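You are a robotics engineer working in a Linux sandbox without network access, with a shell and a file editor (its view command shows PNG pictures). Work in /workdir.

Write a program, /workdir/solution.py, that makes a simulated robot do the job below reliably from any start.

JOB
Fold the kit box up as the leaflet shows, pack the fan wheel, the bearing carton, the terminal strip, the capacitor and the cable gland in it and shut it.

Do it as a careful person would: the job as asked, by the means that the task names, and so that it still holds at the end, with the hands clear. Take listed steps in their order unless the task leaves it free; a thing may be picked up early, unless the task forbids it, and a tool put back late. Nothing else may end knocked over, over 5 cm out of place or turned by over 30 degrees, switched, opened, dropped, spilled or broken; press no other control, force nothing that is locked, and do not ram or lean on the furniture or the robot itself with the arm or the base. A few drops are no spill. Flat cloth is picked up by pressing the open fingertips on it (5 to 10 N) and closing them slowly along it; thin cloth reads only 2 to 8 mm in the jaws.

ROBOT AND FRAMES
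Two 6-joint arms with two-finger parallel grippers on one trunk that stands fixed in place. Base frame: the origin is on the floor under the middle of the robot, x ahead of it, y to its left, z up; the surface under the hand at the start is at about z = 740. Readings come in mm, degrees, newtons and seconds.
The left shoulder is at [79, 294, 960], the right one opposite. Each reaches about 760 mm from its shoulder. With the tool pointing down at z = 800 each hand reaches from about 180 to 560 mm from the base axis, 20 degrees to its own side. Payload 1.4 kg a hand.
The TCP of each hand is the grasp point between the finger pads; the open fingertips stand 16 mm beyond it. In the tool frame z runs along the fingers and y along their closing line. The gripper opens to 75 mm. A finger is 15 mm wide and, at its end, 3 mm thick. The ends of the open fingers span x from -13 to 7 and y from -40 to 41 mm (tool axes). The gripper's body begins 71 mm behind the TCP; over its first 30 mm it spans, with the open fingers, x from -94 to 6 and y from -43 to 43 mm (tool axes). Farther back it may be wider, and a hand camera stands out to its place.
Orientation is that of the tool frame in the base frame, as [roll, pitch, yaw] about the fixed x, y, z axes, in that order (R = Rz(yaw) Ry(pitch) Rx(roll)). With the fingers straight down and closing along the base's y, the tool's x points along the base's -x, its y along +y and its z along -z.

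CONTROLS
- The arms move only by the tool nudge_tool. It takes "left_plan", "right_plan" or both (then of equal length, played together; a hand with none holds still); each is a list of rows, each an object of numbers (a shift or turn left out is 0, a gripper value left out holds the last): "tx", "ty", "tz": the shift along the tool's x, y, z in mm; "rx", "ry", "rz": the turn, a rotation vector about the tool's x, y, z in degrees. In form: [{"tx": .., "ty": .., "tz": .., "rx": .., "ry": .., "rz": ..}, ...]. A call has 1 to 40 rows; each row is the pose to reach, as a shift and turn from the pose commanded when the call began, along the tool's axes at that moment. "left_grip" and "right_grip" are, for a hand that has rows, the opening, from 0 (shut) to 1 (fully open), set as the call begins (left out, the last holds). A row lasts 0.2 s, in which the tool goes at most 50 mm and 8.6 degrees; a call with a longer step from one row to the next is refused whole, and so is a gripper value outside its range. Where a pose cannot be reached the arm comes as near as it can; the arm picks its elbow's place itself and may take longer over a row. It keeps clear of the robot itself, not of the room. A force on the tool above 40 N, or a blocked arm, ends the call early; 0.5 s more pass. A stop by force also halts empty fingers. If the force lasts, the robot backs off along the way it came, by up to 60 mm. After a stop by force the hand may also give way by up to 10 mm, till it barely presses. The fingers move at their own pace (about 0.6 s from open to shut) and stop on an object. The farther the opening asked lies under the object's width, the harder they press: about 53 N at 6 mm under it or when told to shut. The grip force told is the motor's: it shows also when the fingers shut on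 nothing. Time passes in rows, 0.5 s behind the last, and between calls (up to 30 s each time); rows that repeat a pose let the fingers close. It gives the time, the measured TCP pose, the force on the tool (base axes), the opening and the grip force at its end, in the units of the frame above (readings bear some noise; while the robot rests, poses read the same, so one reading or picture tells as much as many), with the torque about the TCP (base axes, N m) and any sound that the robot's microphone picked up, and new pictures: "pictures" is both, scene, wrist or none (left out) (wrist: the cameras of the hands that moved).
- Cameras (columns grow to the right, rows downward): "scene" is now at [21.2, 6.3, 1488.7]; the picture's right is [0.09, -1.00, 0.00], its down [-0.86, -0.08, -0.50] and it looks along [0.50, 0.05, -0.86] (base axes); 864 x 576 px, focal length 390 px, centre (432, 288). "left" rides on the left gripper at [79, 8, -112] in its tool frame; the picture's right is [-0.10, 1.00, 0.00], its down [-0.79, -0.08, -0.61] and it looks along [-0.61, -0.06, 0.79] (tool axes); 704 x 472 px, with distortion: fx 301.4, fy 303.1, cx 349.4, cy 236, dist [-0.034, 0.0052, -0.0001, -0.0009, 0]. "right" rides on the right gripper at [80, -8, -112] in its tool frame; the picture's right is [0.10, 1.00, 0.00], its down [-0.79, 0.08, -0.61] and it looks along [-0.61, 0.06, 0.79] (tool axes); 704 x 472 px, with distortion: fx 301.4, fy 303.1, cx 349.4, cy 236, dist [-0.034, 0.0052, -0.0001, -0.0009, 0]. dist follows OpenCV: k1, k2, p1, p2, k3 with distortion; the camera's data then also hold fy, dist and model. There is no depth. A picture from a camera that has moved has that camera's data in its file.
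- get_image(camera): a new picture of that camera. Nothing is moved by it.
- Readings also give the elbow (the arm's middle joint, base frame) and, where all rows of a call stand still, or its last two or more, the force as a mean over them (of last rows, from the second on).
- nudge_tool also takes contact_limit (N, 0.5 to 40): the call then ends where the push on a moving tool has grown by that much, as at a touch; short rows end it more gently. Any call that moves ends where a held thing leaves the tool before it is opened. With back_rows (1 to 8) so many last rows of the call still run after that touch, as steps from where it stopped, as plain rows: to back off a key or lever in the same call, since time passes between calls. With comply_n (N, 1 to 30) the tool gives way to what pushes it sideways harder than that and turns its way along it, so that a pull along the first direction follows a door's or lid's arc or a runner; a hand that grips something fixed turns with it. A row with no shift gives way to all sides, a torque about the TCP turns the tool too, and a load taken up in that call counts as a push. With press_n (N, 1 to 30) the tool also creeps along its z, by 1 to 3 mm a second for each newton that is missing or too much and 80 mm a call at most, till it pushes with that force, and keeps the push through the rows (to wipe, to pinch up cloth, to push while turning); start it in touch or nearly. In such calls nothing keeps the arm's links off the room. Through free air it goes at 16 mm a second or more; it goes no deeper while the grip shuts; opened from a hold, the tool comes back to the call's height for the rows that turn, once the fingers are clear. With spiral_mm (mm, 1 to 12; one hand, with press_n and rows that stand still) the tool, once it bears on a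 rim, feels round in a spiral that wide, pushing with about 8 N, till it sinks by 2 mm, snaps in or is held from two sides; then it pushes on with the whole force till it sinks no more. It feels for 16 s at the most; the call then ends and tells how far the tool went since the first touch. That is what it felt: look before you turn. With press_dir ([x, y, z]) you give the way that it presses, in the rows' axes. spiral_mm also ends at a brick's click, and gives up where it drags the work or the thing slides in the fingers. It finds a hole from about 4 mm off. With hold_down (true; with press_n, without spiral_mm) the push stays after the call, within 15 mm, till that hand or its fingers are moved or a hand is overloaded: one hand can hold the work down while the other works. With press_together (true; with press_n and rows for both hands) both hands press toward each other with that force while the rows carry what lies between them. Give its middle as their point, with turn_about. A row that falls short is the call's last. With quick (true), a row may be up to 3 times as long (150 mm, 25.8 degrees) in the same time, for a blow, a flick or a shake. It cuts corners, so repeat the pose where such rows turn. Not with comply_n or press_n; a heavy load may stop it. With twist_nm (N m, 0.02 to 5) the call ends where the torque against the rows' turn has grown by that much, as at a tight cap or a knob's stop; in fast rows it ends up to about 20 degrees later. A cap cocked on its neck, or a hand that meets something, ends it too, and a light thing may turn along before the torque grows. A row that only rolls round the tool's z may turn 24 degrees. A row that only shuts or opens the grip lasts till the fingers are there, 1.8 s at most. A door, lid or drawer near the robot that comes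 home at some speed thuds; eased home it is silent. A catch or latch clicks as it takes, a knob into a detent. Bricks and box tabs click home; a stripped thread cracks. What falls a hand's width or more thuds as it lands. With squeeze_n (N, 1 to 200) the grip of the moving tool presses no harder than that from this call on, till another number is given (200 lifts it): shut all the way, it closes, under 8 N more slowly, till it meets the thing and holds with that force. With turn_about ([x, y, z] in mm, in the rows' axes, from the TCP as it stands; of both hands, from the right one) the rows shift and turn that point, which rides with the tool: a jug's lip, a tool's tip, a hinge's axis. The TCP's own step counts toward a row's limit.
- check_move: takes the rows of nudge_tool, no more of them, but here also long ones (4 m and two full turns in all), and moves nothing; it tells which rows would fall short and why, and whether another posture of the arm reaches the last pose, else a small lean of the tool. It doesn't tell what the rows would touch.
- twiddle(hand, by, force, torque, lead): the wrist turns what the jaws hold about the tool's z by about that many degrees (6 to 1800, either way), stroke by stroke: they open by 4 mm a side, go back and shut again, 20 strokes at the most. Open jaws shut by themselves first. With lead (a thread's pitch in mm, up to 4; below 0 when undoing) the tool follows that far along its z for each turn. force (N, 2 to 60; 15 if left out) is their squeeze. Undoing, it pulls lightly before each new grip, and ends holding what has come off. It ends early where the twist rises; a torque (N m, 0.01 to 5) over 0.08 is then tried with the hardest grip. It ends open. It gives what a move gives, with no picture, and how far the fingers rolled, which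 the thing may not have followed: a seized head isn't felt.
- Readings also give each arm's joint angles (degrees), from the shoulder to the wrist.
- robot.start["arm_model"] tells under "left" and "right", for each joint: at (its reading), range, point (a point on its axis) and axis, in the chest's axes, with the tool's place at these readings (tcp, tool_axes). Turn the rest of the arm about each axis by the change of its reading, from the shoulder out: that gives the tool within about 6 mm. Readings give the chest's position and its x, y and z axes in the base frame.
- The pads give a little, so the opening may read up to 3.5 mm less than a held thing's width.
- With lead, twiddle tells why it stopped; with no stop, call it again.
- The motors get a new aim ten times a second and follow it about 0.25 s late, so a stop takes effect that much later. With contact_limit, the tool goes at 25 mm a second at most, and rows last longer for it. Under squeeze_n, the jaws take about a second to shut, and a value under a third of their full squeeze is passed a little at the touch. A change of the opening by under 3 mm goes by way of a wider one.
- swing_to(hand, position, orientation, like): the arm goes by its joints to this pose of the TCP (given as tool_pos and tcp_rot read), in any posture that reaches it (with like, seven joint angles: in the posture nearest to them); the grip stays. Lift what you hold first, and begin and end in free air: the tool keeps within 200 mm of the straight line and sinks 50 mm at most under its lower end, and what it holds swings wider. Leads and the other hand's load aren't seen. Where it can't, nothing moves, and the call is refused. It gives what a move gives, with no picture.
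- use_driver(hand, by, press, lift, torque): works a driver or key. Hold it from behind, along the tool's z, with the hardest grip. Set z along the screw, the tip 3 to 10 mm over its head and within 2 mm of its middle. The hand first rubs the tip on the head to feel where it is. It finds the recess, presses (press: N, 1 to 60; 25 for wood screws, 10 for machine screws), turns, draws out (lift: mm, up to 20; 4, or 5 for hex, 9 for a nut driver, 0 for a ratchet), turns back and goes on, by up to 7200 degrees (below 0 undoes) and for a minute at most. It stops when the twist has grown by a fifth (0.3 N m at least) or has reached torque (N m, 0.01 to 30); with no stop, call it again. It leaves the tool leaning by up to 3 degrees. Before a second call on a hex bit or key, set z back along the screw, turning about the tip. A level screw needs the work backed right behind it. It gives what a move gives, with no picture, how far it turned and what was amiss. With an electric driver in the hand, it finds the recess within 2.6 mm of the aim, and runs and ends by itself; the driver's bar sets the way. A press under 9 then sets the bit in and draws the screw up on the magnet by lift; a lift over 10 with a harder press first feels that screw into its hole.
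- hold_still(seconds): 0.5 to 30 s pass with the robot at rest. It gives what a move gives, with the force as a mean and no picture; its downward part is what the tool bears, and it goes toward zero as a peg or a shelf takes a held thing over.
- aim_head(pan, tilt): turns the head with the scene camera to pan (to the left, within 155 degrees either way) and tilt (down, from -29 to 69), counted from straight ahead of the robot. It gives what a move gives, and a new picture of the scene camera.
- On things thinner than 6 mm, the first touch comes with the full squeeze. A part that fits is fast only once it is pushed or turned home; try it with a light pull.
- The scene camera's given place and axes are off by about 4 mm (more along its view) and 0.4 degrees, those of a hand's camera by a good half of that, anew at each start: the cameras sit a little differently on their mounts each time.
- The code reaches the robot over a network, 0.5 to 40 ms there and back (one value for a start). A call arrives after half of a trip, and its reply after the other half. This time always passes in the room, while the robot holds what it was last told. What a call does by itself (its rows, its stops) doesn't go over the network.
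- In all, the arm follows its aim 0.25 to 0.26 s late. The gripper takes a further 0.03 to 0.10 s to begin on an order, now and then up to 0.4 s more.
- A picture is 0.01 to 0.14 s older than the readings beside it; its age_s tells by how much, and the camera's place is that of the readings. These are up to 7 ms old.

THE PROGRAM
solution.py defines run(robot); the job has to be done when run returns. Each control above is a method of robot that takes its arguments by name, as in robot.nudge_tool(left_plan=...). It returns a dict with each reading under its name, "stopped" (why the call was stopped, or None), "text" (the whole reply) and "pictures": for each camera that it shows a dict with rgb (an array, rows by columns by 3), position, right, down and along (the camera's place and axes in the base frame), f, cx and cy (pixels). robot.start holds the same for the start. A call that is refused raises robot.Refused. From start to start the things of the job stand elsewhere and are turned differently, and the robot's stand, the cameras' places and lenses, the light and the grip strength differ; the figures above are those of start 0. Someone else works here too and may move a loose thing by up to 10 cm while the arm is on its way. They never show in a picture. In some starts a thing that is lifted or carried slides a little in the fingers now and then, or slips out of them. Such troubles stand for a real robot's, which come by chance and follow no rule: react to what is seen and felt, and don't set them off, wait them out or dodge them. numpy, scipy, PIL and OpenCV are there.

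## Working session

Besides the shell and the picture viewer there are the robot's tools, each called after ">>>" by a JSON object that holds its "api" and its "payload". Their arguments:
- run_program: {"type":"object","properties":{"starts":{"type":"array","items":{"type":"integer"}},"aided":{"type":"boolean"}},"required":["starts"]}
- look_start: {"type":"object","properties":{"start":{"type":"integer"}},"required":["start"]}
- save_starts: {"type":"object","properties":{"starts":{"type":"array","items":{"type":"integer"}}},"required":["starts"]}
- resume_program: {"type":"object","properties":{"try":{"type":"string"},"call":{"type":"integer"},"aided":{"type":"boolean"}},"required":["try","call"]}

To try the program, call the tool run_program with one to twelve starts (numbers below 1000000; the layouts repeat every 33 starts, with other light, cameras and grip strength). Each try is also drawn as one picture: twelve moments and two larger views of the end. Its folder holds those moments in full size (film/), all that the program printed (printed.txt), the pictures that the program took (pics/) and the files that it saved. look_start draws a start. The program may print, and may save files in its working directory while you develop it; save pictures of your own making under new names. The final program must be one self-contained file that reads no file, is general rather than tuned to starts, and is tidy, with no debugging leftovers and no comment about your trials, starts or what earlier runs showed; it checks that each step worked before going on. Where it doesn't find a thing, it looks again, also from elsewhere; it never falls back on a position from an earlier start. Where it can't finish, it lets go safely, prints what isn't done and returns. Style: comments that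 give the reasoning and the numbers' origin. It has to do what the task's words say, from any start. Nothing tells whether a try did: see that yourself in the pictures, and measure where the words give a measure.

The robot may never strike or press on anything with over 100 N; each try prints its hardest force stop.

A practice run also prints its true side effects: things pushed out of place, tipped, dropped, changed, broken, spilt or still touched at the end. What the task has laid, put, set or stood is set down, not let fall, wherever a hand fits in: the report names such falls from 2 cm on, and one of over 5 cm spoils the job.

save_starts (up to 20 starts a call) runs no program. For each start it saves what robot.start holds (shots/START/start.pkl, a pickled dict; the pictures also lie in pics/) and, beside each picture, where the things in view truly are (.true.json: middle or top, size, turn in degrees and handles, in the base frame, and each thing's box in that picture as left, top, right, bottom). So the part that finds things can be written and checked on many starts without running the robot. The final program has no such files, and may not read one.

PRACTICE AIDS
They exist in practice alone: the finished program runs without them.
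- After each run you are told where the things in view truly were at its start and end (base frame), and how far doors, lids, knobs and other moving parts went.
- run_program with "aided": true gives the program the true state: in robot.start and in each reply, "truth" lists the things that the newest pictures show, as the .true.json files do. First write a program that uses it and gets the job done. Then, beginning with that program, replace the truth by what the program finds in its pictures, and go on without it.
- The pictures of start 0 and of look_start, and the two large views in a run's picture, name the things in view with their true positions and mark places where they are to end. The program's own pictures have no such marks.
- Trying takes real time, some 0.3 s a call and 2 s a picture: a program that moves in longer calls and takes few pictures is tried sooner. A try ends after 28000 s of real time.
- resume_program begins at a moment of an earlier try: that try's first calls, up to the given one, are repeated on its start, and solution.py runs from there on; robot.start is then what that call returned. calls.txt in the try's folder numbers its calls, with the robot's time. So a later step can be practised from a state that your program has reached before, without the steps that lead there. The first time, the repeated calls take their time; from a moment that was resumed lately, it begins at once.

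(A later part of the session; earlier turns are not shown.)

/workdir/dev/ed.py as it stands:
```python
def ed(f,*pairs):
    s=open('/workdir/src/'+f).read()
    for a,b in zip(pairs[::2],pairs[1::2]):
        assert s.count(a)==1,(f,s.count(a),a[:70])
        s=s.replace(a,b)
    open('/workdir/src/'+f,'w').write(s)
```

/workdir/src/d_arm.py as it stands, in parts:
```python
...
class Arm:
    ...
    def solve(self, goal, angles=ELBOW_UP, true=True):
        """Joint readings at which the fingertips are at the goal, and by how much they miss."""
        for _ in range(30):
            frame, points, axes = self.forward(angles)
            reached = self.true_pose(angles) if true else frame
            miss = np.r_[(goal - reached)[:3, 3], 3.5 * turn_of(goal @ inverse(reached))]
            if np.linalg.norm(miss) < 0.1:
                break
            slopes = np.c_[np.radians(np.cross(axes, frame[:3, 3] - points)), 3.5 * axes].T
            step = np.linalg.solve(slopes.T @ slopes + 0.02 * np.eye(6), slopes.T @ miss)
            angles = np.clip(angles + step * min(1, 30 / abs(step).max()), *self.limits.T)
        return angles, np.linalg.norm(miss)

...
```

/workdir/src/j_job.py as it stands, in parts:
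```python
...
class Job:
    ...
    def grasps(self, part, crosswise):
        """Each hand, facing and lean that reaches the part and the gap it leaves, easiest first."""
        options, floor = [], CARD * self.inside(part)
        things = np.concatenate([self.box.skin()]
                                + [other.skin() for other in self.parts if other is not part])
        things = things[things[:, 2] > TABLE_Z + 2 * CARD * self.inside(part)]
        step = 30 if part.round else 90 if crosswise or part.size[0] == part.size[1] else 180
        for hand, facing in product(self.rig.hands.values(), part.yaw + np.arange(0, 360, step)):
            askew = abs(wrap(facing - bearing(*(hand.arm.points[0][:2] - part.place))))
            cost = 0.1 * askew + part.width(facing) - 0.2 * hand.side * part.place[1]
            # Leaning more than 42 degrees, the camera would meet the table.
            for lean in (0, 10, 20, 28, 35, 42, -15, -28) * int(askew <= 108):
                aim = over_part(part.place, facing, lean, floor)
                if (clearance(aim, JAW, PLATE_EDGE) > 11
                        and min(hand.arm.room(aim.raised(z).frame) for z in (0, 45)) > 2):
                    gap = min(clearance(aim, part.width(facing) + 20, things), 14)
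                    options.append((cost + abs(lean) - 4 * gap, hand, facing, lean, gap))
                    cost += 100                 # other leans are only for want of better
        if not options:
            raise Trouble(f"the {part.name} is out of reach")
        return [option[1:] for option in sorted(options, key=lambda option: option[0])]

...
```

```bash
cd /workdir; python - <<'E'
import sys; sys.path.insert(0,'dev')
from ed import ed
ed('d_arm.py','''            angles = np.clip(angles + step * min(1, 30 / abs(step).max()), *self.limits.T)
''','''            before = angles
            angles = np.clip(angles + step * min(1, 30 / abs(step).max()), *self.limits.T)
            if abs(angles - before).max() < 0.002 * np.linalg.norm(miss):   # held up by a limit
                break
''')
ed('j_job.py','''            for lean in (0, 10, 20, 28, 35, 42, -15, -28) * int(askew <= 108):
''','''            for lean in (0, 10, 20, 28, 35, 42, -15, -28):
                if askew > 108 or cost > 300:
                    break
''','cost += 100                 # other leans are only for want of better','cost += 200                 # a second lean is only for want of better')
E
sh dev/mk.sh; time python dev/full.py 086 10 | cut -c1-200 | head -20; sh dev/go.sh "film=('shut the',)"; nproc
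```

```text
10 [363, 20, 0]
  fold in the left wing: 9l5@fold_wing1503 x230 hh-2  
  fold in the right wing: 8r5@fold_wing1503 x230 hh-8  
  fold the flap: 23r3@fold_flap1514 x277 hh-7  
  pack the cable gland: 15r3@set_down1876 x185 hh339  park[r [50, 0] 9>34/17]
  turn the lid to the right hand: 40r3@carry_box1532 x211 hh341  park[r [100, 0] -7>22/17]
2
real	0m37.068s
user	0m36.990s
sys	0m0.294s
```

>>> {"api": "run_program", "payload": {"starts": [3,6,10,22,8,13,14,16,17,18,19,20], "aided": true}}

```text
start 3: the program ran to its end; ended at 763 s after 417 calls; force stops 0; side effects: none; picture: runs/087_start3/film.png
truly, at the start (base frame, mm): kit box middle [462.0, 6.0, 741.0], turned -89.0 degrees; fan wheel middle [411.0, -340.0, 749.0], turned -49.0 degrees; kit box inside top [463.0, 6.0, 743.0], turned -89.0 degrees; bearing carton middle [491.0, 304.0, 748.0], turned -169.0 degrees; terminal strip middle [527.0, 231.0, 751.0], turned -17.0 degrees; capacitor middle [379.0, 235.0, 749.0], turned 110.0 degrees; cable gland middle [660.0, -314.0, 751.0], turned -69.0 degrees; kit box right front ear middle [372.0, -129.0, 741.0], turned to -0.0 degrees (shut 90.0, open 0.0); kit box inner wall middle [321.0, 4.0, 741.0], turned to -0.0 degrees (shut 90.0, open 0.0); kit box wall top middle [347.0, 4.0, 741.0], turned to -0.0 degrees (shut 90.0, open 0.0); kit box front wall middle [372.0, 5.0, 741.0], turned to -0.0 degrees (shut 90.0, open 0.0); kit box right side middle [464.0, -128.0, 741.0], turned to 0.0 degrees (shut 90.0, open 0.0); kit box right back ear middle [553.0, -126.0, 741.0], turned to 0.0 degrees (shut 90.0, open 0.0); kit box left front ear middle [368.0, 139.0, 741.0], turned to -0.0 degrees (shut 90.0, open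 0.0); kit box back wall middle [551.0, 8.0, 741.0], turned to -0.0 degrees (shut 90.0, open 0.0); kit box left side middle [459.0, 140.0, 741.0], turned to 0.0 degrees (shut 90.0, open 0.0)
truly, at the end (base frame, mm): kit box middle [380.0, -16.0, 741.0], turned -179.0 degrees; fan wheel middle [318.0, -16.0, 752.0], turned -50.0 degrees; kit box inside top [380.0, -18.0, 743.0], turned -179.0 degrees
truly, parts that move: kit box right front ear turns from 90 (shut) to 0 (open) degrees: -0 at the start, -27.2 to 144.8 on the way, 89.6 at the end; kit box inner wall turns from 90 (shut) to 0 (open) degrees: -0 at the start, -0 to 110.6 on the way, 99.4 at the end; kit box wall top turns from 90 (shut) to 0 (open) degrees: -0 at the start, -0 to 97.6 on the way, 79.6 at the end; kit box front wall turns from 90 (shut) to 0 (open) degrees: -0 at the start, -0.1 to 91.8 on the way, 89.5 at the end; kit box right side turns from 90 (shut) to 0 (open) degrees: 0 at the start, 0 to 145.8 on the way, 89.7 at the end; kit box right back ear turns from 90 (shut) to 0 (open) degrees: 0 at the start, -27.1 to 154.6 on the way, 89.5 at the end; kit box left front ear turns from 90 (shut) to 0 (open) degrees: -0 at the start, -27.9 to 143.8 on the way, 89.6 at the end; kit box back wall turns from 90 (shut) to 0 (open) degrees: -0 at the start, -0.7 to 90.6 on the way, 87.5 at the end
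end (372,-14,-89) fw=90 wt=80 iw=99 bw=84 l=100 f=74 ls=89 lfe=90 lbe=89 lw=88 rs=89 rfe=90 rbe=93 rw=89

start 6: the program ran to its end; ended at 884 s after 493 calls; force stops 0; side effects: none; picture: runs/087_start6/film.png
truly, at the start (base frame, mm): kit box middle [496.0, -68.0, 741.0], turned 116.0 degrees; fan wheel middle [499.0, -330.0, 749.0], turned -124.0 degrees; kit box inside top [495.0, -69.0, 743.0], turned 116.0 degrees; bearing carton middle [478.0, 380.0, 748.0], turned 84.0 degrees; terminal strip middle [358.0, 125.0, 751.0], turned 127.0 degrees; capacitor middle [340.0, 281.0, 749.0], turned 14.0 degrees; cable gland middle [345.0, -333.0, 751.0], turned 55.0 degrees; kit box lid middle [340.0, -144.0, 741.0], turned to -0.0 degrees (shut 90.0, open 0.0); kit box lid flap middle [269.0, -178.0, 741.0], turned to 0.0 degrees (shut 90.0, open 0.0); kit box right lid wing middle [284.0, -33.0, 741.0], turned to 0.0 degrees (shut 90.0, open 0.0); kit box back wall middle [416.0, -107.0, 741.0], turned to -0.0 degrees (shut 90.0, open 0.0); kit box right back ear middle [358.0, 14.0, 741.0], turned to 0.0 degrees (shut 90.0, open 0.0); kit box right side middle [438.0, 53.0, 741.0], turned to 0.0 degrees (shut 90.0, open 0.0); kit box left lid wing middle [392.0, -256.0, 741.0], turned to 0.0 degrees (shut 90.0, open 0.0); kit box left back ear middle [475.0, -227.0, 741.0], turned to 0.0 degrees (shut 90.0, open 0.0); kit box right front ear middle [520.0, 93.0, 741.0], turned to -0.0 degrees (shut 90.0, open 0.0)
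truly, at the end (base frame, mm): kit box middle [364.0, -20.0, 741.0], turned -179.0 degrees; kit box inside top [364.0, -22.0, 743.0], turned -179.0 degrees; bearing carton middle [361.0, -5.0, 751.0], turned -89.0 degrees; terminal strip middle [415.0, 3.0, 754.0], turned 1.0 degrees; capacitor middle [409.0, -44.0, 752.0], turned -179.0 degrees; kit box right back ear middle [279.0, -84.0, 764.0], turned to 90.4 degrees (shut 90.0, open 0.0)
truly, parts that move: kit box lid turns from 90 (shut) to 0 (open) degrees: -0 at the start, -0.2 to 95 on the way, 95 at the end; kit box lid flap turns from 90 (shut) to 0 (open) degrees: 0 at the start, -16.6 to 110.5 on the way, 84.8 at the end; kit box right lid wing turns from 90 (shut) to 0 (open) degrees: 0 at the start, 0 to 145.7 on the way, 87.6 at the end; kit box back wall turns from 90 (shut) to 0 (open) degrees: -0 at the start, -0.6 to 90.6 on the way, 88.1 at the end; kit box right back ear turns from 90 (shut) to 0 (open) degrees: 0 at the start, -16.3 to 152.7 on the way, 90.4 at the end; kit box right side turns from 90 (shut) to 0 (open) degrees: 0 at the start, 0 to 142 on the way, 89.7 at the end; kit box left lid wing turns from 90 (shut) to 0 (open) degrees: 0 at the start, 0 to 141.7 on the way, 87.6 at the end; kit box left back ear turns from 90 (shut) to 0 (open) degrees: 0 at the start, -22.1 to 153.7 on the way, 90.7 at the end
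moving the box: left hand out of reach, approached as far as the arm can; looking again
end (371,-18,-90) fw=90 wt=80 iw=99 bw=85 l=87 f=83 ls=89 lfe=90 lbe=91 lw=89 rs=89 rfe=90 rbe=90 rw=88

start 10: the program ran to its end; ended at 569 s after 316 calls; force stops 0; side effects: none; picture: runs/087_start10/film.png
truly, at the start (base frame, mm): kit box middle [359.0, -109.0, 741.0], turned -117.0 degrees; fan wheel middle [344.0, -401.0, 749.0], turned 96.0 degrees; kit box inside top [361.0, -110.0, 743.0], turned -117.0 degrees; bearing carton middle [466.0, 81.0, 748.0], turned 30.0 degrees; terminal strip middle [276.0, 195.0, 751.0], turned -175.0 degrees; capacitor middle [216.0, 107.0, 749.0], turned -19.0 degrees; cable gland middle [281.0, -354.0, 751.0], turned 32.0 degrees; kit box left front ear middle [337.0, 52.0, 741.0], turned to -0.0 degrees (shut 90.0, open 0.0); kit box inner wall middle [234.0, -46.0, 741.0], turned to -0.0 degrees (shut 90.0, open 0.0); kit box wall top middle [256.0, -58.0, 741.0], turned to -0.0 degrees (shut 90.0, open 0.0); kit box front wall middle [279.0, -69.0, 741.0], turned to -0.0 degrees (shut 90.0, open 0.0); kit box right side middle [299.0, -229.0, 741.0], turned to 0.0 degrees (shut 90.0, open 0.0); kit box left side middle [419.0, 10.0, 741.0], turned to 0.0 degrees (shut 90.0, open 0.0); kit box right back ear middle [378.0, -269.0, 741.0], turned to 0.0 degrees (shut 90.0, open 0.0); kit box right front ear middle [217.0, -188.0, 741.0], turned to -0.0 degrees (shut 90.0, open 0.0); kit box right lid wing middle [461.0, -299.0, 741.0], turned to 0.0 degrees (shut 90.0, open 0.0)
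truly, at the end (base frame, mm): kit box middle [308.0, 12.0, 741.0], turned -89.0 degrees; fan wheel middle [344.0, -401.0, 749.0], turned 96.0 degrees; kit box inside top [310.0, 12.0, 743.0], turned -89.0 degrees; bearing carton middle [472.0, 225.0, 748.0], turned 79.0 degrees; terminal strip middle [315.0, 246.0, 751.0], turned 167.0 degrees; capacitor middle [320.0, 341.0, 749.0], turned 8.0 degrees; cable gland middle [281.0, -354.0, 751.0], turned 32.0 degrees; kit box left lid wing middle [424.0, 138.0, 833.0], turned to 0.6 degrees (shut 90.0, open 0.0); kit box right lid wing middle [427.0, -109.0, 834.0], turned to 11.9 degrees (shut 90.0, open 0.0); kit box left side middle [305.0, 123.0, 764.0], turned to 89.4 degrees (shut 90.0, open 0.0); kit box right side middle [311.0, -100.0, 764.0], turned to 89.7 degrees (shut 90.0, open 0.0)
truly, parts that move: kit box left front ear turns from 90 (shut) to 0 (open) degrees: -0 at the start, -27.9 to 144 on the way, 89.6 at the end; kit box inner wall turns from 90 (shut) to 0 (open) degrees: -0 at the start, -0 to 110.2 on the way, 99.5 at the end; kit box wall top turns from 90 (shut) to 0 (open) degrees: -0 at the start, -0 to 97.9 on the way, 79.4 at the end; kit box front wall turns from 90 (shut) to 0 (open) degrees: -0 at the start, -0.1 to 92.1 on the way, 89.5 at the end; kit box right side turns from 90 (shut) to 0 (open) degrees: 0 at the start, 0 to 145.4 on the way, 89.7 at the end; kit box left side turns from 90 (shut) to 0 (open) degrees: 0 at the start, 0 to 146.5 on the way, 89.4 at the end; kit box right back ear turns from 90 (shut) to 0 (open) degrees: 0 at the start, -26 to 155.1 on the way, 89.6 at the end; kit box right front ear turns from 90 (shut) to 0 (open) degrees: -0 at the start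, -26 to 146.4 on the way, 89.6 at the end
folding the left wing: right hand out of reach, approached as far as the arm can; looking again
folding the left wing: right hand out of reach, approached as far as the arm can; looking again
folding the left wing: right hand out of reach, approached as far as the arm can; looking again
FAILED fold in the left wing @292 call 316 Trouble('folding the left wing did not work')
end (309,3,1) fw=90 wt=80 iw=99 bw=34 l=38 ls=89 lfe=90 lbe=87 rs=89 rfe=90 rbe=88

start 22: the program ran to its end; ended at 317 s after 207 calls; force stops 0; side effects: none; picture: runs/087_start22/film.png
truly, at the start (base frame, mm): kit box middle [357.0, -150.0, 741.0], turned -100.0 degrees; fan wheel middle [432.0, -461.0, 749.0], turned -139.0 degrees; kit box inside top [359.0, -150.0, 743.0], turned -100.0 degrees; bearing carton middle [468.0, 291.0, 748.0], turned -92.0 degrees; terminal strip middle [496.0, 214.0, 751.0], turned -76.0 degrees; capacitor middle [239.0, 185.0, 749.0], turned -16.0 degrees; cable gland middle [335.0, -437.0, 751.0], turned -87.0 degrees; kit box right side middle [333.0, -282.0, 741.0], turned to 0.0 degrees (shut 90.0, open 0.0); kit box right back ear middle [421.0, -298.0, 741.0], turned to 0.0 degrees (shut 90.0, open 0.0); kit box right lid wing middle [508.0, -303.0, 741.0], turned to 0.0 degrees (shut 90.0, open 0.0); kit box right front ear middle [243.0, -266.0, 741.0], turned to -0.0 degrees (shut 90.0, open 0.0); kit box back wall middle [445.0, -166.0, 741.0], turned to -0.0 degrees (shut 90.0, open 0.0); kit box lid middle [528.0, -181.0, 741.0], turned to -0.0 degrees (shut 90.0, open 0.0); kit box front wall middle [269.0, -134.0, 741.0], turned to -0.0 degrees (shut 90.0, open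 0.0); kit box wall top middle [244.0, -130.0, 741.0], turned to -0.0 degrees (shut 90.0, open 0.0); kit box inner wall middle [219.0, -125.0, 741.0], turned to -0.0 degrees (shut 90.0, open 0.0)
truly, at the end (base frame, mm): kit box middle [308.0, -71.0, 742.0], turned -97.0 degrees; fan wheel middle [432.0, -461.0, 749.0], turned -139.0 degrees; kit box inside top [309.0, -71.0, 743.0], turned -97.0 degrees; bearing carton middle [468.0, 291.0, 748.0], turned -92.0 degrees; terminal strip middle [496.0, 214.0, 751.0], turned -76.0 degrees; capacitor middle [321.0, 205.0, 749.0], turned -18.0 degrees; cable gland middle [335.0, -437.0, 751.0], turned -87.0 degrees; kit box right back ear middle [382.0, -197.0, 764.0], turned to -8.7 degrees (shut 90.0, open 0.0); kit box right side middle [295.0, -183.0, 764.0], turned to 85.0 degrees (shut 90.0, open 0.0); kit box right front ear middle [203.0, -177.0, 764.0], turned to -8.7 degrees (shut 90.0, open 0.0); kit box right lid wing middle [468.0, -214.0, 742.0], turned to 0.6 degrees (shut 90.0, open 0.0)
truly, parts that move: kit box right side turns from 90 (shut) to 0 (open) degrees: 0 at the start, 0 to 143.9 on the way, 85 at the end; kit box right back ear turns from 90 (shut) to 0 (open) degrees: 0 at the start, -21.7 to 0.4 on the way, -8.7 at the end; kit box right lid wing turns from 90 (shut) to 0 (open) degrees: 0 at the start, 0 to 0.6 on the way, 0.6 at the end; kit box right front ear turns from 90 (shut) to 0 (open) degrees: -0 at the start, -21.8 to 0.4 on the way, -8.7 at the end; kit box back wall turns from 90 (shut) to 0 (open) degrees: -0 at the start, -0 to 0.2 on the way, -0 at the end; kit box lid turns from 90 (shut) to 0 (open) degrees: -0 at the start, -0 to 0.1 on the way, 0 at the end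; kit box front wall turns from 90 (shut) to 0 (open) degrees: -0 at the start, -0 to 0.2 on the way, 0.1 at the end; kit box wall top turns from 90 (shut) to 0 (open) degrees: -0 at the start, -0 to -0 on the way, -0 at the end
moving the box: left hand out of reach, approached as far as the arm can; looking again
moving the box: left hand out of reach, approached as far as the arm can; looking again
moving the box: left hand out of reach, approached as far as the arm can; looking again
moving the box: left hand out of reach, approached as far as the arm can; looking again
moving the box: left hand out of reach, approached as far as the arm can; looking again
FAILED fold in the left ears @127 call 207 Trouble('moving the box did not work')
end (297,-67,-6) ls=89 lfe=-13 lbe=-14 rs=86 rfe=-9 rbe=-10

start 8: the program ran to its end; ended at 850 s after 475 calls; force stops 0; side effects: none; picture: runs/087_start8/film.png
truly, at the start (base frame, mm): kit box middle [370.0, -112.0, 741.0], turned -71.0 degrees; fan wheel middle [465.0, -326.0, 749.0], turned -102.0 degrees; kit box inside top [372.0, -112.0, 743.0], turned -71.0 degrees; bearing carton middle [442.0, 190.0, 748.0], turned -155.0 degrees; terminal strip middle [250.0, 243.0, 751.0], turned -145.0 degrees; capacitor middle [335.0, 188.0, 749.0], turned 94.0 degrees; cable gland middle [385.0, -307.0, 751.0], turned 81.0 degrees; kit box left side middle [326.0, 15.0, 741.0], turned to 0.0 degrees (shut 90.0, open 0.0); kit box left back ear middle [410.0, 43.0, 741.0], turned to 0.0 degrees (shut 90.0, open 0.0); kit box left front ear middle [239.0, -16.0, 741.0], turned to -0.0 degrees (shut 90.0, open 0.0); kit box front wall middle [286.0, -141.0, 741.0], turned to -0.0 degrees (shut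 90.0, open 0.0); kit box wall top middle [261.0, -150.0, 741.0], turned to -0.0 degrees (shut 90.0, open 0.0); kit box inner wall middle [237.0, -158.0, 741.0], turned to -0.0 degrees (shut 90.0, open 0.0); kit box left lid wing middle [496.0, 62.0, 741.0], turned to 0.0 degrees (shut 90.0, open 0.0); kit box right front ear middle [327.0, -269.0, 741.0], turned to -0.0 degrees (shut 90.0, open 0.0); kit box right side middle [414.0, -239.0, 741.0], turned to 0.0 degrees (shut 90.0, open 0.0)
truly, at the end (base frame, mm): kit box middle [367.0, 27.0, 741.0], turned 179.0 degrees; fan wheel middle [304.0, 25.0, 752.0], turned -108.0 degrees; kit box inside top [367.0, 26.0, 743.0], turned 179.0 degrees; bearing carton middle [364.0, 43.0, 751.0], turned -1.0 degrees; terminal strip middle [423.0, 46.0, 754.0], turned 0.0 degrees; capacitor middle [418.0, -1.0, 752.0], turned 0.0 degrees; cable gland middle [356.0, -12.0, 754.0], turned 132.0 degrees; kit box wall top middle [368.0, 91.0, 787.0], turned to 78.7 degrees (shut 90.0, open 0.0); kit box front wall middle [368.0, 94.0, 764.0], turned to 89.5 degrees (shut 90.0, open 0.0); kit box inner wall middle [368.0, 87.0, 766.0], turned to 100.2 degrees (shut 90.0, open 0.0)
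truly, parts that move: kit box left side turns from 90 (shut) to 0 (open) degrees: 0 at the start, -0.1 to 145 on the way, 88.8 at the end; kit box left back ear turns from 90 (shut) to 0 (open) degrees: 0 at the start, -24.7 to 151.7 on the way, 88.6 at the end; kit box left front ear turns from 90 (shut) to 0 (open) degrees: -0 at the start, -24.7 to 146 on the way, 89.6 at the end; kit box front wall turns from 90 (shut) to 0 (open) degrees: -0 at the start, -0 to 91.2 on the way, 89.5 at the end; kit box wall top turns from 90 (shut) to 0 (open) degrees: -0 at the start, -0 to 97.7 on the way, 78.7 at the end; kit box inner wall turns from 90 (shut) to 0 (open) degrees: -0 at the start, -0 to 110.6 on the way, 100.2 at the end; kit box left lid wing turns from 90 (shut) to 0 (open) degrees: 0 at the start, 0 to 141.3 on the way, 83.6 at the end; kit box right front ear turns from 90 (shut) to 0 (open) degrees: -0 at the start, -27.9 to 144.5 on the way, 89.6 at the end
packing the terminal strip: the terminal strip is not in the fingers; looking again
end (371,31,-91) fw=90 wt=80 iw=99 bw=74 l=110 f=84 ls=89 lfe=90 lbe=88 lw=88 rs=89 rfe=90 rbe=88 rw=88

start 13: the program ran to its end; ended at 822 s after 461 calls; force stops 0; side effects: none; picture: runs/087_start13/film.png
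truly, at the start (base frame, mm): kit box middle [341.0, -155.0, 741.0], turned -83.0 degrees; fan wheel middle [306.0, -420.0, 749.0], turned 16.0 degrees; kit box inside top [343.0, -154.0, 743.0], turned -83.0 degrees; bearing carton middle [313.0, 191.0, 748.0], turned 171.0 degrees; terminal strip middle [456.0, 133.0, 751.0], turned -78.0 degrees; capacitor middle [602.0, 232.0, 749.0], turned 37.0 degrees; cable gland middle [564.0, -403.0, 751.0], turned 164.0 degrees; kit box right front ear middle [267.0, -299.0, 741.0], turned to -0.0 degrees (shut 90.0, open 0.0); kit box right side middle [358.0, -288.0, 741.0], turned to 0.0 degrees (shut 90.0, open 0.0); kit box right back ear middle [446.0, -277.0, 741.0], turned to 0.0 degrees (shut 90.0, open 0.0)
truly, at the end (base frame, mm): kit box middle [367.0, -14.0, 741.0], turned -179.0 degrees; fan wheel middle [305.0, -14.0, 752.0], turned 48.0 degrees; kit box inside top [367.0, -16.0, 743.0], turned -179.0 degrees; cable gland middle [358.0, -47.0, 754.0], turned 76.0 degrees
truly, parts that move: kit box right front ear turns from 90 (shut) to 0 (open) degrees: -0 at the start, -29.2 to 144.7 on the way, 89.6 at the end; kit box right side turns from 90 (shut) to 0 (open) degrees: 0 at the start, 0 to 147 on the way, 89.8 at the end; kit box right back ear turns from 90 (shut) to 0 (open) degrees: 0 at the start, -29.2 to 151.7 on the way, 89.4 at the end; kit box front wall turns from 90 (shut) to 0 (open) degrees: -0 at the start, -0.1 to 91.6 on the way, 89.5 at the end; kit box right lid wing turns from 90 (shut) to 0 (open) degrees: 0 at the start, 0 to 145.1 on the way, 87.6 at the end; kit box wall top turns from 90 (shut) to 0 (open) degrees: -0 at the start, -0 to 98.2 on the way, 81.1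 at the end; kit box inner wall turns from 90 (shut) to 0 (open) degrees: -0 at the start, -0 to 111.4 on the way, 99 at the end; kit box back wall turns from 90 (shut) to 0 (open) degrees: -0 at the start, -0.8 to 90.6 on the way, 87.4 at the end
bending the front wall: stopped in row 12 (right hand): the held thing left the tool; the commanded pose is now the measured one; looking again
end (372,-15,-89) fw=90 wt=80 iw=99 bw=84 l=99 f=74 ls=89 lfe=90 lbe=79 lw=88 rs=89 rfe=90 rbe=91 rw=88

start 14: the program ran to its end; ended at 918 s after 521 calls; force stops 0; side effects: none; picture: runs/087_start14/film.png
truly, at the start (base frame, mm): kit box middle [474.0, -85.0, 741.0], turned -100.0 degrees; fan wheel middle [483.0, -288.0, 749.0], turned -132.0 degrees; kit box inside top [476.0, -85.0, 743.0], turned -100.0 degrees; bearing carton middle [343.0, 202.0, 748.0], turned 124.0 degrees; terminal strip middle [350.0, 107.0, 751.0], turned -145.0 degrees; capacitor middle [450.0, 258.0, 749.0], turned -174.0 degrees; cable gland middle [505.0, -375.0, 751.0], turned -154.0 degrees; kit box left front ear middle [407.0, 63.0, 741.0], turned to -0.0 degrees (shut 90.0, open 0.0); kit box right front ear middle [360.0, -201.0, 741.0], turned to -0.0 degrees (shut 90.0, open 0.0); kit box inner wall middle [336.0, -60.0, 741.0], turned to -0.0 degrees (shut 90.0, open 0.0); kit box wall top middle [361.0, -65.0, 741.0], turned to -0.0 degrees (shut 90.0, open 0.0); kit box front wall middle [386.0, -69.0, 741.0], turned to -0.0 degrees (shut 90.0, open 0.0); kit box left side middle [498.0, 47.0, 741.0], turned to 0.0 degrees (shut 90.0, open 0.0); kit box right side middle [450.0, -217.0, 741.0], turned to 0.0 degrees (shut 90.0, open 0.0); kit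 box right back ear middle [537.0, -233.0, 741.0], turned to 0.0 degrees (shut 90.0, open 0.0); kit box back wall middle [562.0, -101.0, 741.0], turned to -0.0 degrees (shut 90.0, open 0.0)
truly, at the end (base frame, mm): kit box middle [392.0, 26.0, 741.0], turned -178.0 degrees; fan wheel middle [330.0, 23.0, 752.0], turned 165.0 degrees; kit box inside top [392.0, 25.0, 743.0], turned -178.0 degrees; bearing carton middle [389.0, 43.0, 751.0], turned 3.0 degrees; terminal strip middle [452.0, 50.0, 754.0], turned 2.0 degrees; capacitor middle [445.0, 2.0, 752.0], turned 7.0 degrees; cable gland middle [383.0, -10.0, 754.0], turned -153.0 degrees; kit box lid flap middle [398.0, -127.0, 878.0], turned to 57.7 degrees (shut 90.0, open 0.0); kit box right lid wing middle [289.0, -101.0, 817.0], turned to 86.0 degrees (shut 90.0, open 0.0); kit box lid middle [397.0, -111.0, 807.0], turned to 51.2 degrees (shut 90.0, open 0.0); kit box wall top middle [390.0, 90.0, 787.0], turned to 77.5 degrees (shut 90.0, open 0.0); kit box right front ear middle [307.0, 87.0, 765.0], turned to 89.6 degrees (shut 90.0, open 0.0)
truly, parts that move: kit box left front ear turns from 90 (shut) to 0 (open) degrees: -0 at the start, -30.5 to 145.6 on the way, 89.6 at the end; kit box right front ear turns from 90 (shut) to 0 (open) degrees: -0 at the start, -25.5 to 144.5 on the way, 89.6 at the end; kit box inner wall turns from 90 (shut) to 0 (open) degrees: -0 at the start, -0 to 109.1 on the way, 101.3 at the end; kit box wall top turns from 90 (shut) to 0 (open) degrees: -0 at the start, -0 to 98 on the way, 77.5 at the end; kit box front wall turns from 90 (shut) to 0 (open) degrees: -0 at the start, -0.1 to 92 on the way, 89.5 at the end; kit box left side turns from 90 (shut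) to 0 (open) degrees: 0 at the start, 0 to 147.2 on the way, 88.7 at the end; kit box right side turns from 90 (shut) to 0 (open) degrees: 0 at the start, 0 to 145.2 on the way, 88.7 at the end; kit box right back ear turns from 90 (shut) to 0 (open) degrees: 0 at the start, -25.4 to 152.1 on the way, 89.3 at the end
packing the terminal strip: the left hand cannot reach; looking again
packing the terminal strip: the left hand cannot reach; looking again
packing the terminal strip: the left hand cannot reach; looking again
packing the terminal strip: the left hand cannot reach; looking again
shutting the lid: the lid does not come down; looking again
FAILED shut the lid @456 call 521 Trouble('shutting the lid did not work')
end (389,17,-88) fw=90 wt=80 iw=99 bw=12 l=58 f=50 ls=89 lfe=90 lbe=89 lw=90 rs=89 rfe=90 rbe=87 rw=85

start 16: the program ran to its end; ended at 819 s after 445 calls; force stops 0; side effects: none; picture: runs/087_start16/film.png
truly, at the start (base frame, mm): kit box middle [389.0, -42.0, 741.0], turned -58.0 degrees; fan wheel middle [427.0, -410.0, 749.0], turned -172.0 degrees; kit box inside top [390.0, -41.0, 743.0], turned -58.0 degrees; bearing carton middle [673.0, 128.0, 748.0], turned 24.0 degrees; terminal strip middle [412.0, 289.0, 751.0], turned -120.0 degrees; capacitor middle [619.0, 247.0, 749.0], turned 125.0 degrees; cable gland middle [487.0, -226.0, 751.0], turned -60.0 degrees; kit box right front ear middle [381.0, -204.0, 741.0], turned to -0.0 degrees (shut 90.0, open 0.0); kit box wall top middle [291.0, -103.0, 741.0], turned to -0.0 degrees (shut 90.0, open 0.0); kit box front wall middle [313.0, -89.0, 741.0], turned to -0.0 degrees (shut 90.0, open 0.0); kit box inner wall middle [269.0, -116.0, 741.0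], turned to -0.0 degrees (shut 90.0, open 0.0); kit box right side middle [459.0, -156.0, 741.0], turned to 0.0 degrees (shut 90.0, open 0.0); kit box right back ear middle [535.0, -109.0, 741.0], turned to 0.0 degrees (shut 90.0, open 0.0); kit box back wall middle [465.0, 5.0, 741.0], turned to -0.0 degrees (shut 90.0, open 0.0); kit box left front ear middle [240.0, 23.0, 741.0], turned to -0.0 degrees (shut 90.0, open 0.0); kit box left side middle [318.0, 72.0, 741.0], turned to 0.0 degrees (shut 90.0, open 0.0)
truly, at the end (base frame, mm): kit box middle [372.0, -18.0, 741.0], turned 180.0 degrees; fan wheel middle [310.0, -18.0, 752.0], turned -143.0 degrees; kit box inside top [372.0, -20.0, 743.0], turned 180.0 degrees; bearing carton middle [371.0, -3.0, 751.0], turned 179.0 degrees; cable gland middle [363.0, -55.0, 754.0], turned -65.0 degrees
truly, parts that move: kit box right front ear turns from 90 (shut) to 0 (open) degrees: -0 at the start, -26.5 to 142.5 on the way, 89.6 at the end; kit box wall top turns from 90 (shut) to 0 (open) degrees: -0 at the start, -0 to 97.7 on the way, 77 at the end; kit box front wall turns from 90 (shut) to 0 (open) degrees: -0 at the start, -0.1 to 93.2 on the way, 89.5 at the end; kit box inner wall turns from 90 (shut) to 0 (open) degrees: -0 at the start, -0 to 110.7 on the way, 101.9 at the end; kit box right side turns from 90 (shut) to 0 (open) degrees: 0 at the start, 0 to 145.6 on the way, 89.9 at the end; kit box right back ear turns from 90 (shut) to 0 (open) degrees: 0 at the start, -26.5 to 153.4 on the way, 89.4 at the end; kit box back wall turns from 90 (shut) to 0 (open) degrees: -0 at the start, -0.7 to 90.6 on the way, 87.4 at the end; kit box left front ear turns from 90 (shut) to 0 (open) degrees: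 -0 at the start, -21.7 to 146.4 on the way, 89.6 at the end
setting the capacitor aside: the capacitor is not in the fingers; looking again
end (374,-10,-90) fw=90 wt=80 iw=99 bw=84 l=88 f=82 ls=89 lfe=90 lbe=89 lw=89 rs=89 rfe=90 rbe=89 rw=88

start 17: the program ran to its end; ended at 801 s after 448 calls; force stops 0; side effects: none; picture: runs/087_start17/film.png
truly, at the start (base frame, mm): kit box middle [372.0, -127.0, 741.0], turned -83.0 degrees; fan wheel middle [328.0, -401.0, 749.0], turned -61.0 degrees; kit box inside top [374.0, -127.0, 743.0], turned -83.0 degrees; bearing carton middle [462.0, 90.0, 748.0], turned -168.0 degrees; terminal strip middle [383.0, 111.0, 751.0], turned 84.0 degrees; capacitor middle [582.0, 96.0, 749.0], turned -71.0 degrees; cable gland middle [408.0, -364.0, 751.0], turned -158.0 degrees; kit box right front ear middle [297.0, -271.0, 741.0], turned to -0.0 degrees (shut 90.0, open 0.0); kit box right side middle [388.0, -261.0, 741.0], turned to 0.0 degrees (shut 90.0, open 0.0); kit box front wall middle [284.0, -138.0, 741.0], turned to -0.0 degrees (shut 90.0, open 0.0); kit box wall top middle [258.0, -141.0, 741.0], turned to -0.0 degrees (shut 90.0, open 0.0); kit box inner wall middle [233.0, -144.0, 741.0], turned to -0.0 degrees (shut 90.0, open 0.0); kit box right back ear middle [476.0, -250.0, 741.0], turned to 0.0 degrees (shut 90.0, open 0.0); kit box back wall middle [461.0, -117.0, 741.0], turned to -0.0 degrees (shut 90.0, open 0.0); kit box left front ear middle [265.0, -5.0, 741.0], turned to -0.0 degrees (shut 90.0, open 0.0); kit box right lid wing middle [562.0, -229.0, 741.0], turned to 0.0 degrees (shut 90.0, open 0.0)
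truly, at the end (base frame, mm): kit box middle [381.0, -17.0, 741.0], turned -180.0 degrees; fan wheel middle [320.0, -19.0, 752.0], turned -32.0 degrees; kit box inside top [381.0, -19.0, 743.0], turned -180.0 degrees; bearing carton middle [379.0, -2.0, 751.0], turned 0.0 degrees; terminal strip middle [435.0, 4.0, 754.0], turned 0.0 degrees
truly, parts that move: kit box right front ear turns from 90 (shut) to 0 (open) degrees: -0 at the start, -29 to 147.3 on the way, 89.6 at the end; kit box right side turns from 90 (shut) to 0 (open) degrees: 0 at the start, 0 to 146.9 on the way, 89.9 at the end; kit box front wall turns from 90 (shut) to 0 (open) degrees: -0 at the start, -0.1 to 91.5 on the way, 89.5 at the end; kit box wall top turns from 90 (shut) to 0 (open) degrees: -0 at the start, -0 to 97.7 on the way, 78.3 at the end; kit box inner wall turns from 90 (shut) to 0 (open) degrees: -0 at the start, -0 to 111.4 on the way, 100.7 at the end; kit box right back ear turns from 90 (shut) to 0 (open) degrees: 0 at the start, -28.9 to 150.5 on the way, 89.4 at the end; kit box back wall turns from 90 (shut) to 0 (open) degrees: -0 at the start, -0.6 to 90.6 on the way, 87.7 at the end; kit box left front ear turns from 90 (shut) to 0 (open) degrees: -0 at the start, -26.1 to 143.9 on the way, 89.6 at the end
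setting the terminal strip aside: stopped in row 10 (left hand): the held thing left the tool; the commanded pose is now the measured one; looking again
end (374,-11,-90) fw=90 wt=80 iw=99 bw=84 l=99 f=77 ls=89 lfe=90 lbe=79 lw=88 rs=89 rfe=90 rbe=90 rw=89

start 18: the program ran to its end; ended at 919 s after 507 calls; force stops 0; side effects: none; picture: runs/087_start18/film.png
truly, at the start (base frame, mm): kit box middle [392.0, -36.0, 741.0], turned 35.0 degrees; fan wheel middle [418.0, -315.0, 749.0], turned 38.0 degrees; kit box inside top [391.0, -34.0, 743.0], turned 35.0 degrees; bearing carton middle [306.0, 316.0, 748.0], turned 146.0 degrees; terminal strip middle [232.0, 240.0, 751.0], turned -170.0 degrees; capacitor middle [265.0, 391.0, 749.0], turned -33.0 degrees; cable gland middle [324.0, -251.0, 751.0], turned 100.0 degrees; kit box left side middle [282.0, -113.0, 741.0], turned to 0.0 degrees (shut 90.0, open 0.0); kit box lid middle [292.0, 106.0, 741.0], turned to -0.0 degrees (shut 90.0, open 0.0); kit box left back ear middle [232.0, -40.0, 741.0], turned to 0.0 degrees (shut 90.0, open 0.0); kit box lid flap middle [247.0, 171.0, 741.0], turned to 0.0 degrees (shut 90.0, open 0.0); kit box right lid wing middle [392.0, 180.0, 741.0], turned to 0.0 degrees (shut 90.0, open 0.0); kit box back wall middle [341.0, 37.0, 741.0], turned to -0.0 degrees (shut 90.0, open 0.0); kit box left front ear middle [335.0, -188.0, 741.0], turned to -0.0 degrees (shut 90.0, open 0.0); kit box left lid wing middle [190.0, 37.0, 741.0], turned to 0.0 degrees (shut 90.0, open 0.0); kit box right back ear middle [451.0, 114.0, 741.0], turned to 0.0 degrees (shut 90.0, open 0.0)
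truly, at the end (base frame, mm): kit box middle [379.0, -1.0, 741.0], turned -178.0 degrees; fan wheel middle [315.0, -6.0, 752.0], turned 29.0 degrees; kit box inside top [379.0, -3.0, 743.0], turned -178.0 degrees; bearing carton middle [375.0, 13.0, 751.0], turned 1.0 degrees; terminal strip middle [437.0, 22.0, 754.0], turned 1.0 degrees; capacitor middle [423.0, -31.0, 752.0], turned -178.0 degrees; cable gland middle [370.0, -38.0, 754.0], turned 33.0 degrees; kit box lid middle [382.0, -81.0, 836.0], turned to 53.2 degrees (shut 90.0, open 0.0); kit box right lid wing middle [273.0, -68.0, 835.0], turned to 86.5 degrees (shut 90.0, open 0.0); kit box lid flap middle [381.0, -52.0, 907.0], turned to 36.1 degrees (shut 90.0, open 0.0)
truly, parts that move: kit box left side turns from 90 (shut) to 0 (open) degrees: 0 at the start, 0 to 146.5 on the way, 88.7 at the end; kit box lid turns from 90 (shut) to 0 (open) degrees: -0 at the start, -0.2 to 90.2 on the way, 53.2 at the end; kit box left back ear turns from 90 (shut) to 0 (open) degrees: 0 at the start, -27.9 to 150.3 on the way, 87.7 at the end; kit box lid flap turns from 90 (shut) to 0 (open) degrees: 0 at the start, -16.4 to 114.3 on the way, 36.1 at the end; kit box right lid wing turns from 90 (shut) to 0 (open) degrees: 0 at the start, 0 to 146.2 on the way, 86.5 at the end; kit box back wall turns from 90 (shut) to 0 (open) degrees: -0 at the start, -0.5 to 90.6 on the way, 65.2 at the end; kit box left front ear turns from 90 (shut) to 0 (open) degrees: -0 at the start, -27.9 to 146 on the way, 89.6 at the end; kit box left lid wing turns from 90 (shut) to 0 (open) degrees: 0 at the start, 0 to 146 on the way, 86.4 at the end
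shutting the lid: the lid does not come down; looking again
end (376,-2,-89) fw=90 wt=80 iw=99 bw=89 l=99 f=84 ls=89 lfe=90 lbe=85 lw=88 rs=89 rfe=90 rbe=85 rw=88

start 19: the program ran to its end; ended at 820 s after 444 calls; force stops 0; side effects: none; picture: runs/087_start19/film.png
truly, at the start (base frame, mm): kit box middle [356.0, -145.0, 741.0], turned -101.0 degrees; fan wheel middle [456.0, -429.0, 749.0], turned 72.0 degrees; kit box inside top [357.0, -145.0, 743.0], turned -101.0 degrees; bearing carton middle [261.0, 206.0, 748.0], turned -124.0 degrees; terminal strip middle [418.0, 331.0, 751.0], turned -12.0 degrees; capacitor middle [350.0, 150.0, 749.0], turned 36.0 degrees; cable gland middle [542.0, -374.0, 751.0], turned -135.0 degrees; kit box right front ear middle [239.0, -258.0, 741.0], turned to -0.0 degrees (shut 90.0, open 0.0); kit box right side middle [329.0, -277.0, 741.0], turned to 0.0 degrees (shut 90.0, open 0.0); kit box right back ear middle [416.0, -294.0, 741.0], turned to 0.0 degrees (shut 90.0, open 0.0); kit box right lid wing middle [504.0, -301.0, 741.0], turned to 0.0 degrees (shut 90.0, open 0.0); kit box front wall middle [268.0, -127.0, 741.0], turned to -0.0 degrees (shut 90.0, open 0.0); kit box wall top middle [243.0, -122.0, 741.0], turned to -0.0 degrees (shut 90.0, open 0.0)
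truly, at the end (base frame, mm): kit box middle [371.0, 27.0, 741.0], turned 179.0 degrees; fan wheel middle [308.0, 24.0, 752.0], turned -170.0 degrees; kit box inside top [371.0, 25.0, 743.0], turned 179.0 degrees; bearing carton middle [369.0, 41.0, 751.0], turned -1.0 degrees; terminal strip middle [427.0, 46.0, 754.0], turned 180.0 degrees; capacitor middle [418.0, -2.0, 752.0], turned 178.0 degrees; cable gland middle [360.0, -13.0, 754.0], turned 164.0 degrees; kit box wall top middle [372.0, 90.0, 787.0], turned to 78.5 degrees (shut 90.0, open 0.0); kit box front wall middle [372.0, 94.0, 764.0], turned to 89.5 degrees (shut 90.0, open 0.0)
truly, parts that move: kit box right front ear turns from 90 (shut) to 0 (open) degrees: -0 at the start, -28.6 to 145.2 on the way, 89.6 at the end; kit box right side turns from 90 (shut) to 0 (open) degrees: 0 at the start, 0 to 146.8 on the way, 89.6 at the end; kit box right back ear turns from 90 (shut) to 0 (open) degrees: 0 at the start, -28.5 to 153.2 on the way, 89.6 at the end; kit box right lid wing turns from 90 (shut) to 0 (open) degrees: 0 at the start, 0 to 147.8 on the way, 87.3 at the end; kit box front wall turns from 90 (shut) to 0 (open) degrees: -0 at the start, -0 to 91.3 on the way, 89.5 at the end; kit box wall top turns from 90 (shut) to 0 (open) degrees: -0 at the start, -0 to 97.4 on the way, 78.5 at the end; kit box back wall turns from 90 (shut) to 0 (open) degrees: -0 at the start, -0.7 to 90.6 on the way, 53.2 at the end; kit box inner wall turns from 90 (shut) to 0 (open) degrees: -0 at the start, -0 to 110.5 on the way, 100.4 at the end
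packing the fan wheel: stopped in row 29 (right hand): the held thing left the tool; the commanded pose is now the measured one; looking again
end (373,29,-91) fw=90 wt=80 iw=99 bw=76 l=109 f=84 ls=89 lfe=90 lbe=87 lw=88 rs=89 rfe=90 rbe=89 rw=89

start 20: the program ran to its end; ended at 843 s after 474 calls; force stops 0; side effects: none; picture: runs/087_start20/film.png
truly, at the start (base frame, mm): kit box middle [376.0, -138.0, 741.0], turned 83.0 degrees; fan wheel middle [538.0, -432.0, 749.0], turned -179.0 degrees; kit box inside top [375.0, -138.0, 743.0], turned 83.0 degrees; bearing carton middle [505.0, 50.0, 748.0], turned 66.0 degrees; terminal strip middle [451.0, 313.0, 751.0], turned -83.0 degrees; capacitor middle [426.0, 201.0, 749.0], turned -159.0 degrees; cable gland middle [258.0, -371.0, 751.0], turned 99.0 degrees; kit box right back ear middle [305.0, 6.0, 741.0], turned to 0.0 degrees (shut 90.0, open 0.0); kit box right side middle [393.0, -5.0, 741.0], turned to 0.0 degrees (shut 90.0, open 0.0); kit box right lid wing middle [217.0, 6.0, 741.0], turned to 0.0 degrees (shut 90.0, open 0.0); kit box back wall middle [288.0, -127.0, 741.0], turned to -0.0 degrees (shut 90.0, open 0.0); kit box left back ear middle [272.0, -260.0, 741.0], turned to 0.0 degrees (shut 90.0, open 0.0); kit box lid middle [204.0, -117.0, 741.0], turned to -0.0 degrees (shut 90.0, open 0.0); kit box left lid wing middle [186.0, -239.0, 741.0], turned to 0.0 degrees (shut 90.0, open 0.0); kit box left side middle [360.0, -271.0, 741.0], turned to 0.0 degrees (shut 90.0, open 0.0); kit box right front ear middle [484.0, -16.0, 741.0], turned to -0.0 degrees (shut 90.0, open 0.0)
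truly, at the end (base frame, mm): kit box middle [378.0, -17.0, 741.0], turned 180.0 degrees; fan wheel middle [314.0, -19.0, 752.0], turned -89.0 degrees; kit box inside top [378.0, -19.0, 743.0], turned 180.0 degrees; bearing carton middle [372.0, -1.0, 751.0], turned -90.0 degrees; capacitor middle [431.0, -43.0, 752.0], turned -1.0 degrees; cable gland middle [368.0, -53.0, 754.0], turned -166.0 degrees
truly, parts that move: kit box right back ear turns from 90 (shut) to 0 (open) degrees: 0 at the start, -28.7 to 151.4 on the way, 89.4 at the end; kit box right side turns from 90 (shut) to 0 (open) degrees: 0 at the start, 0 to 146.8 on the way, 89.6 at the end; kit box right lid wing turns from 90 (shut) to 0 (open) degrees: 0 at the start, 0 to 147.8 on the way, 87.6 at the end; kit box back wall turns from 90 (shut) to 0 (open) degrees: -0 at the start, -0.6 to 90.6 on the way, 87.4 at the end; kit box left back ear turns from 90 (shut) to 0 (open) degrees: 0 at the start, -23.1 to 152.1 on the way, 89.7 at the end; kit box lid turns from 90 (shut) to 0 (open) degrees: -0 at the start, -0.2 to 94.8 on the way, 94.8 at the end; kit box left lid wing turns from 90 (shut) to 0 (open) degrees: 0 at the start, 0 to 144.6 on the way, 87.6 at the end; kit box left side turns from 90 (shut) to 0 (open) degrees: 0 at the start, 0 to 144.4 on the way, 88.6 at the end
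setting the bearing carton aside: the bearing carton is not in the fingers; looking again
end (373,-14,-90) fw=90 wt=80 iw=99 bw=84 l=89 f=80 ls=89 lfe=90 lbe=82 lw=89 rs=89 rfe=90 rbe=85 rw=88
```

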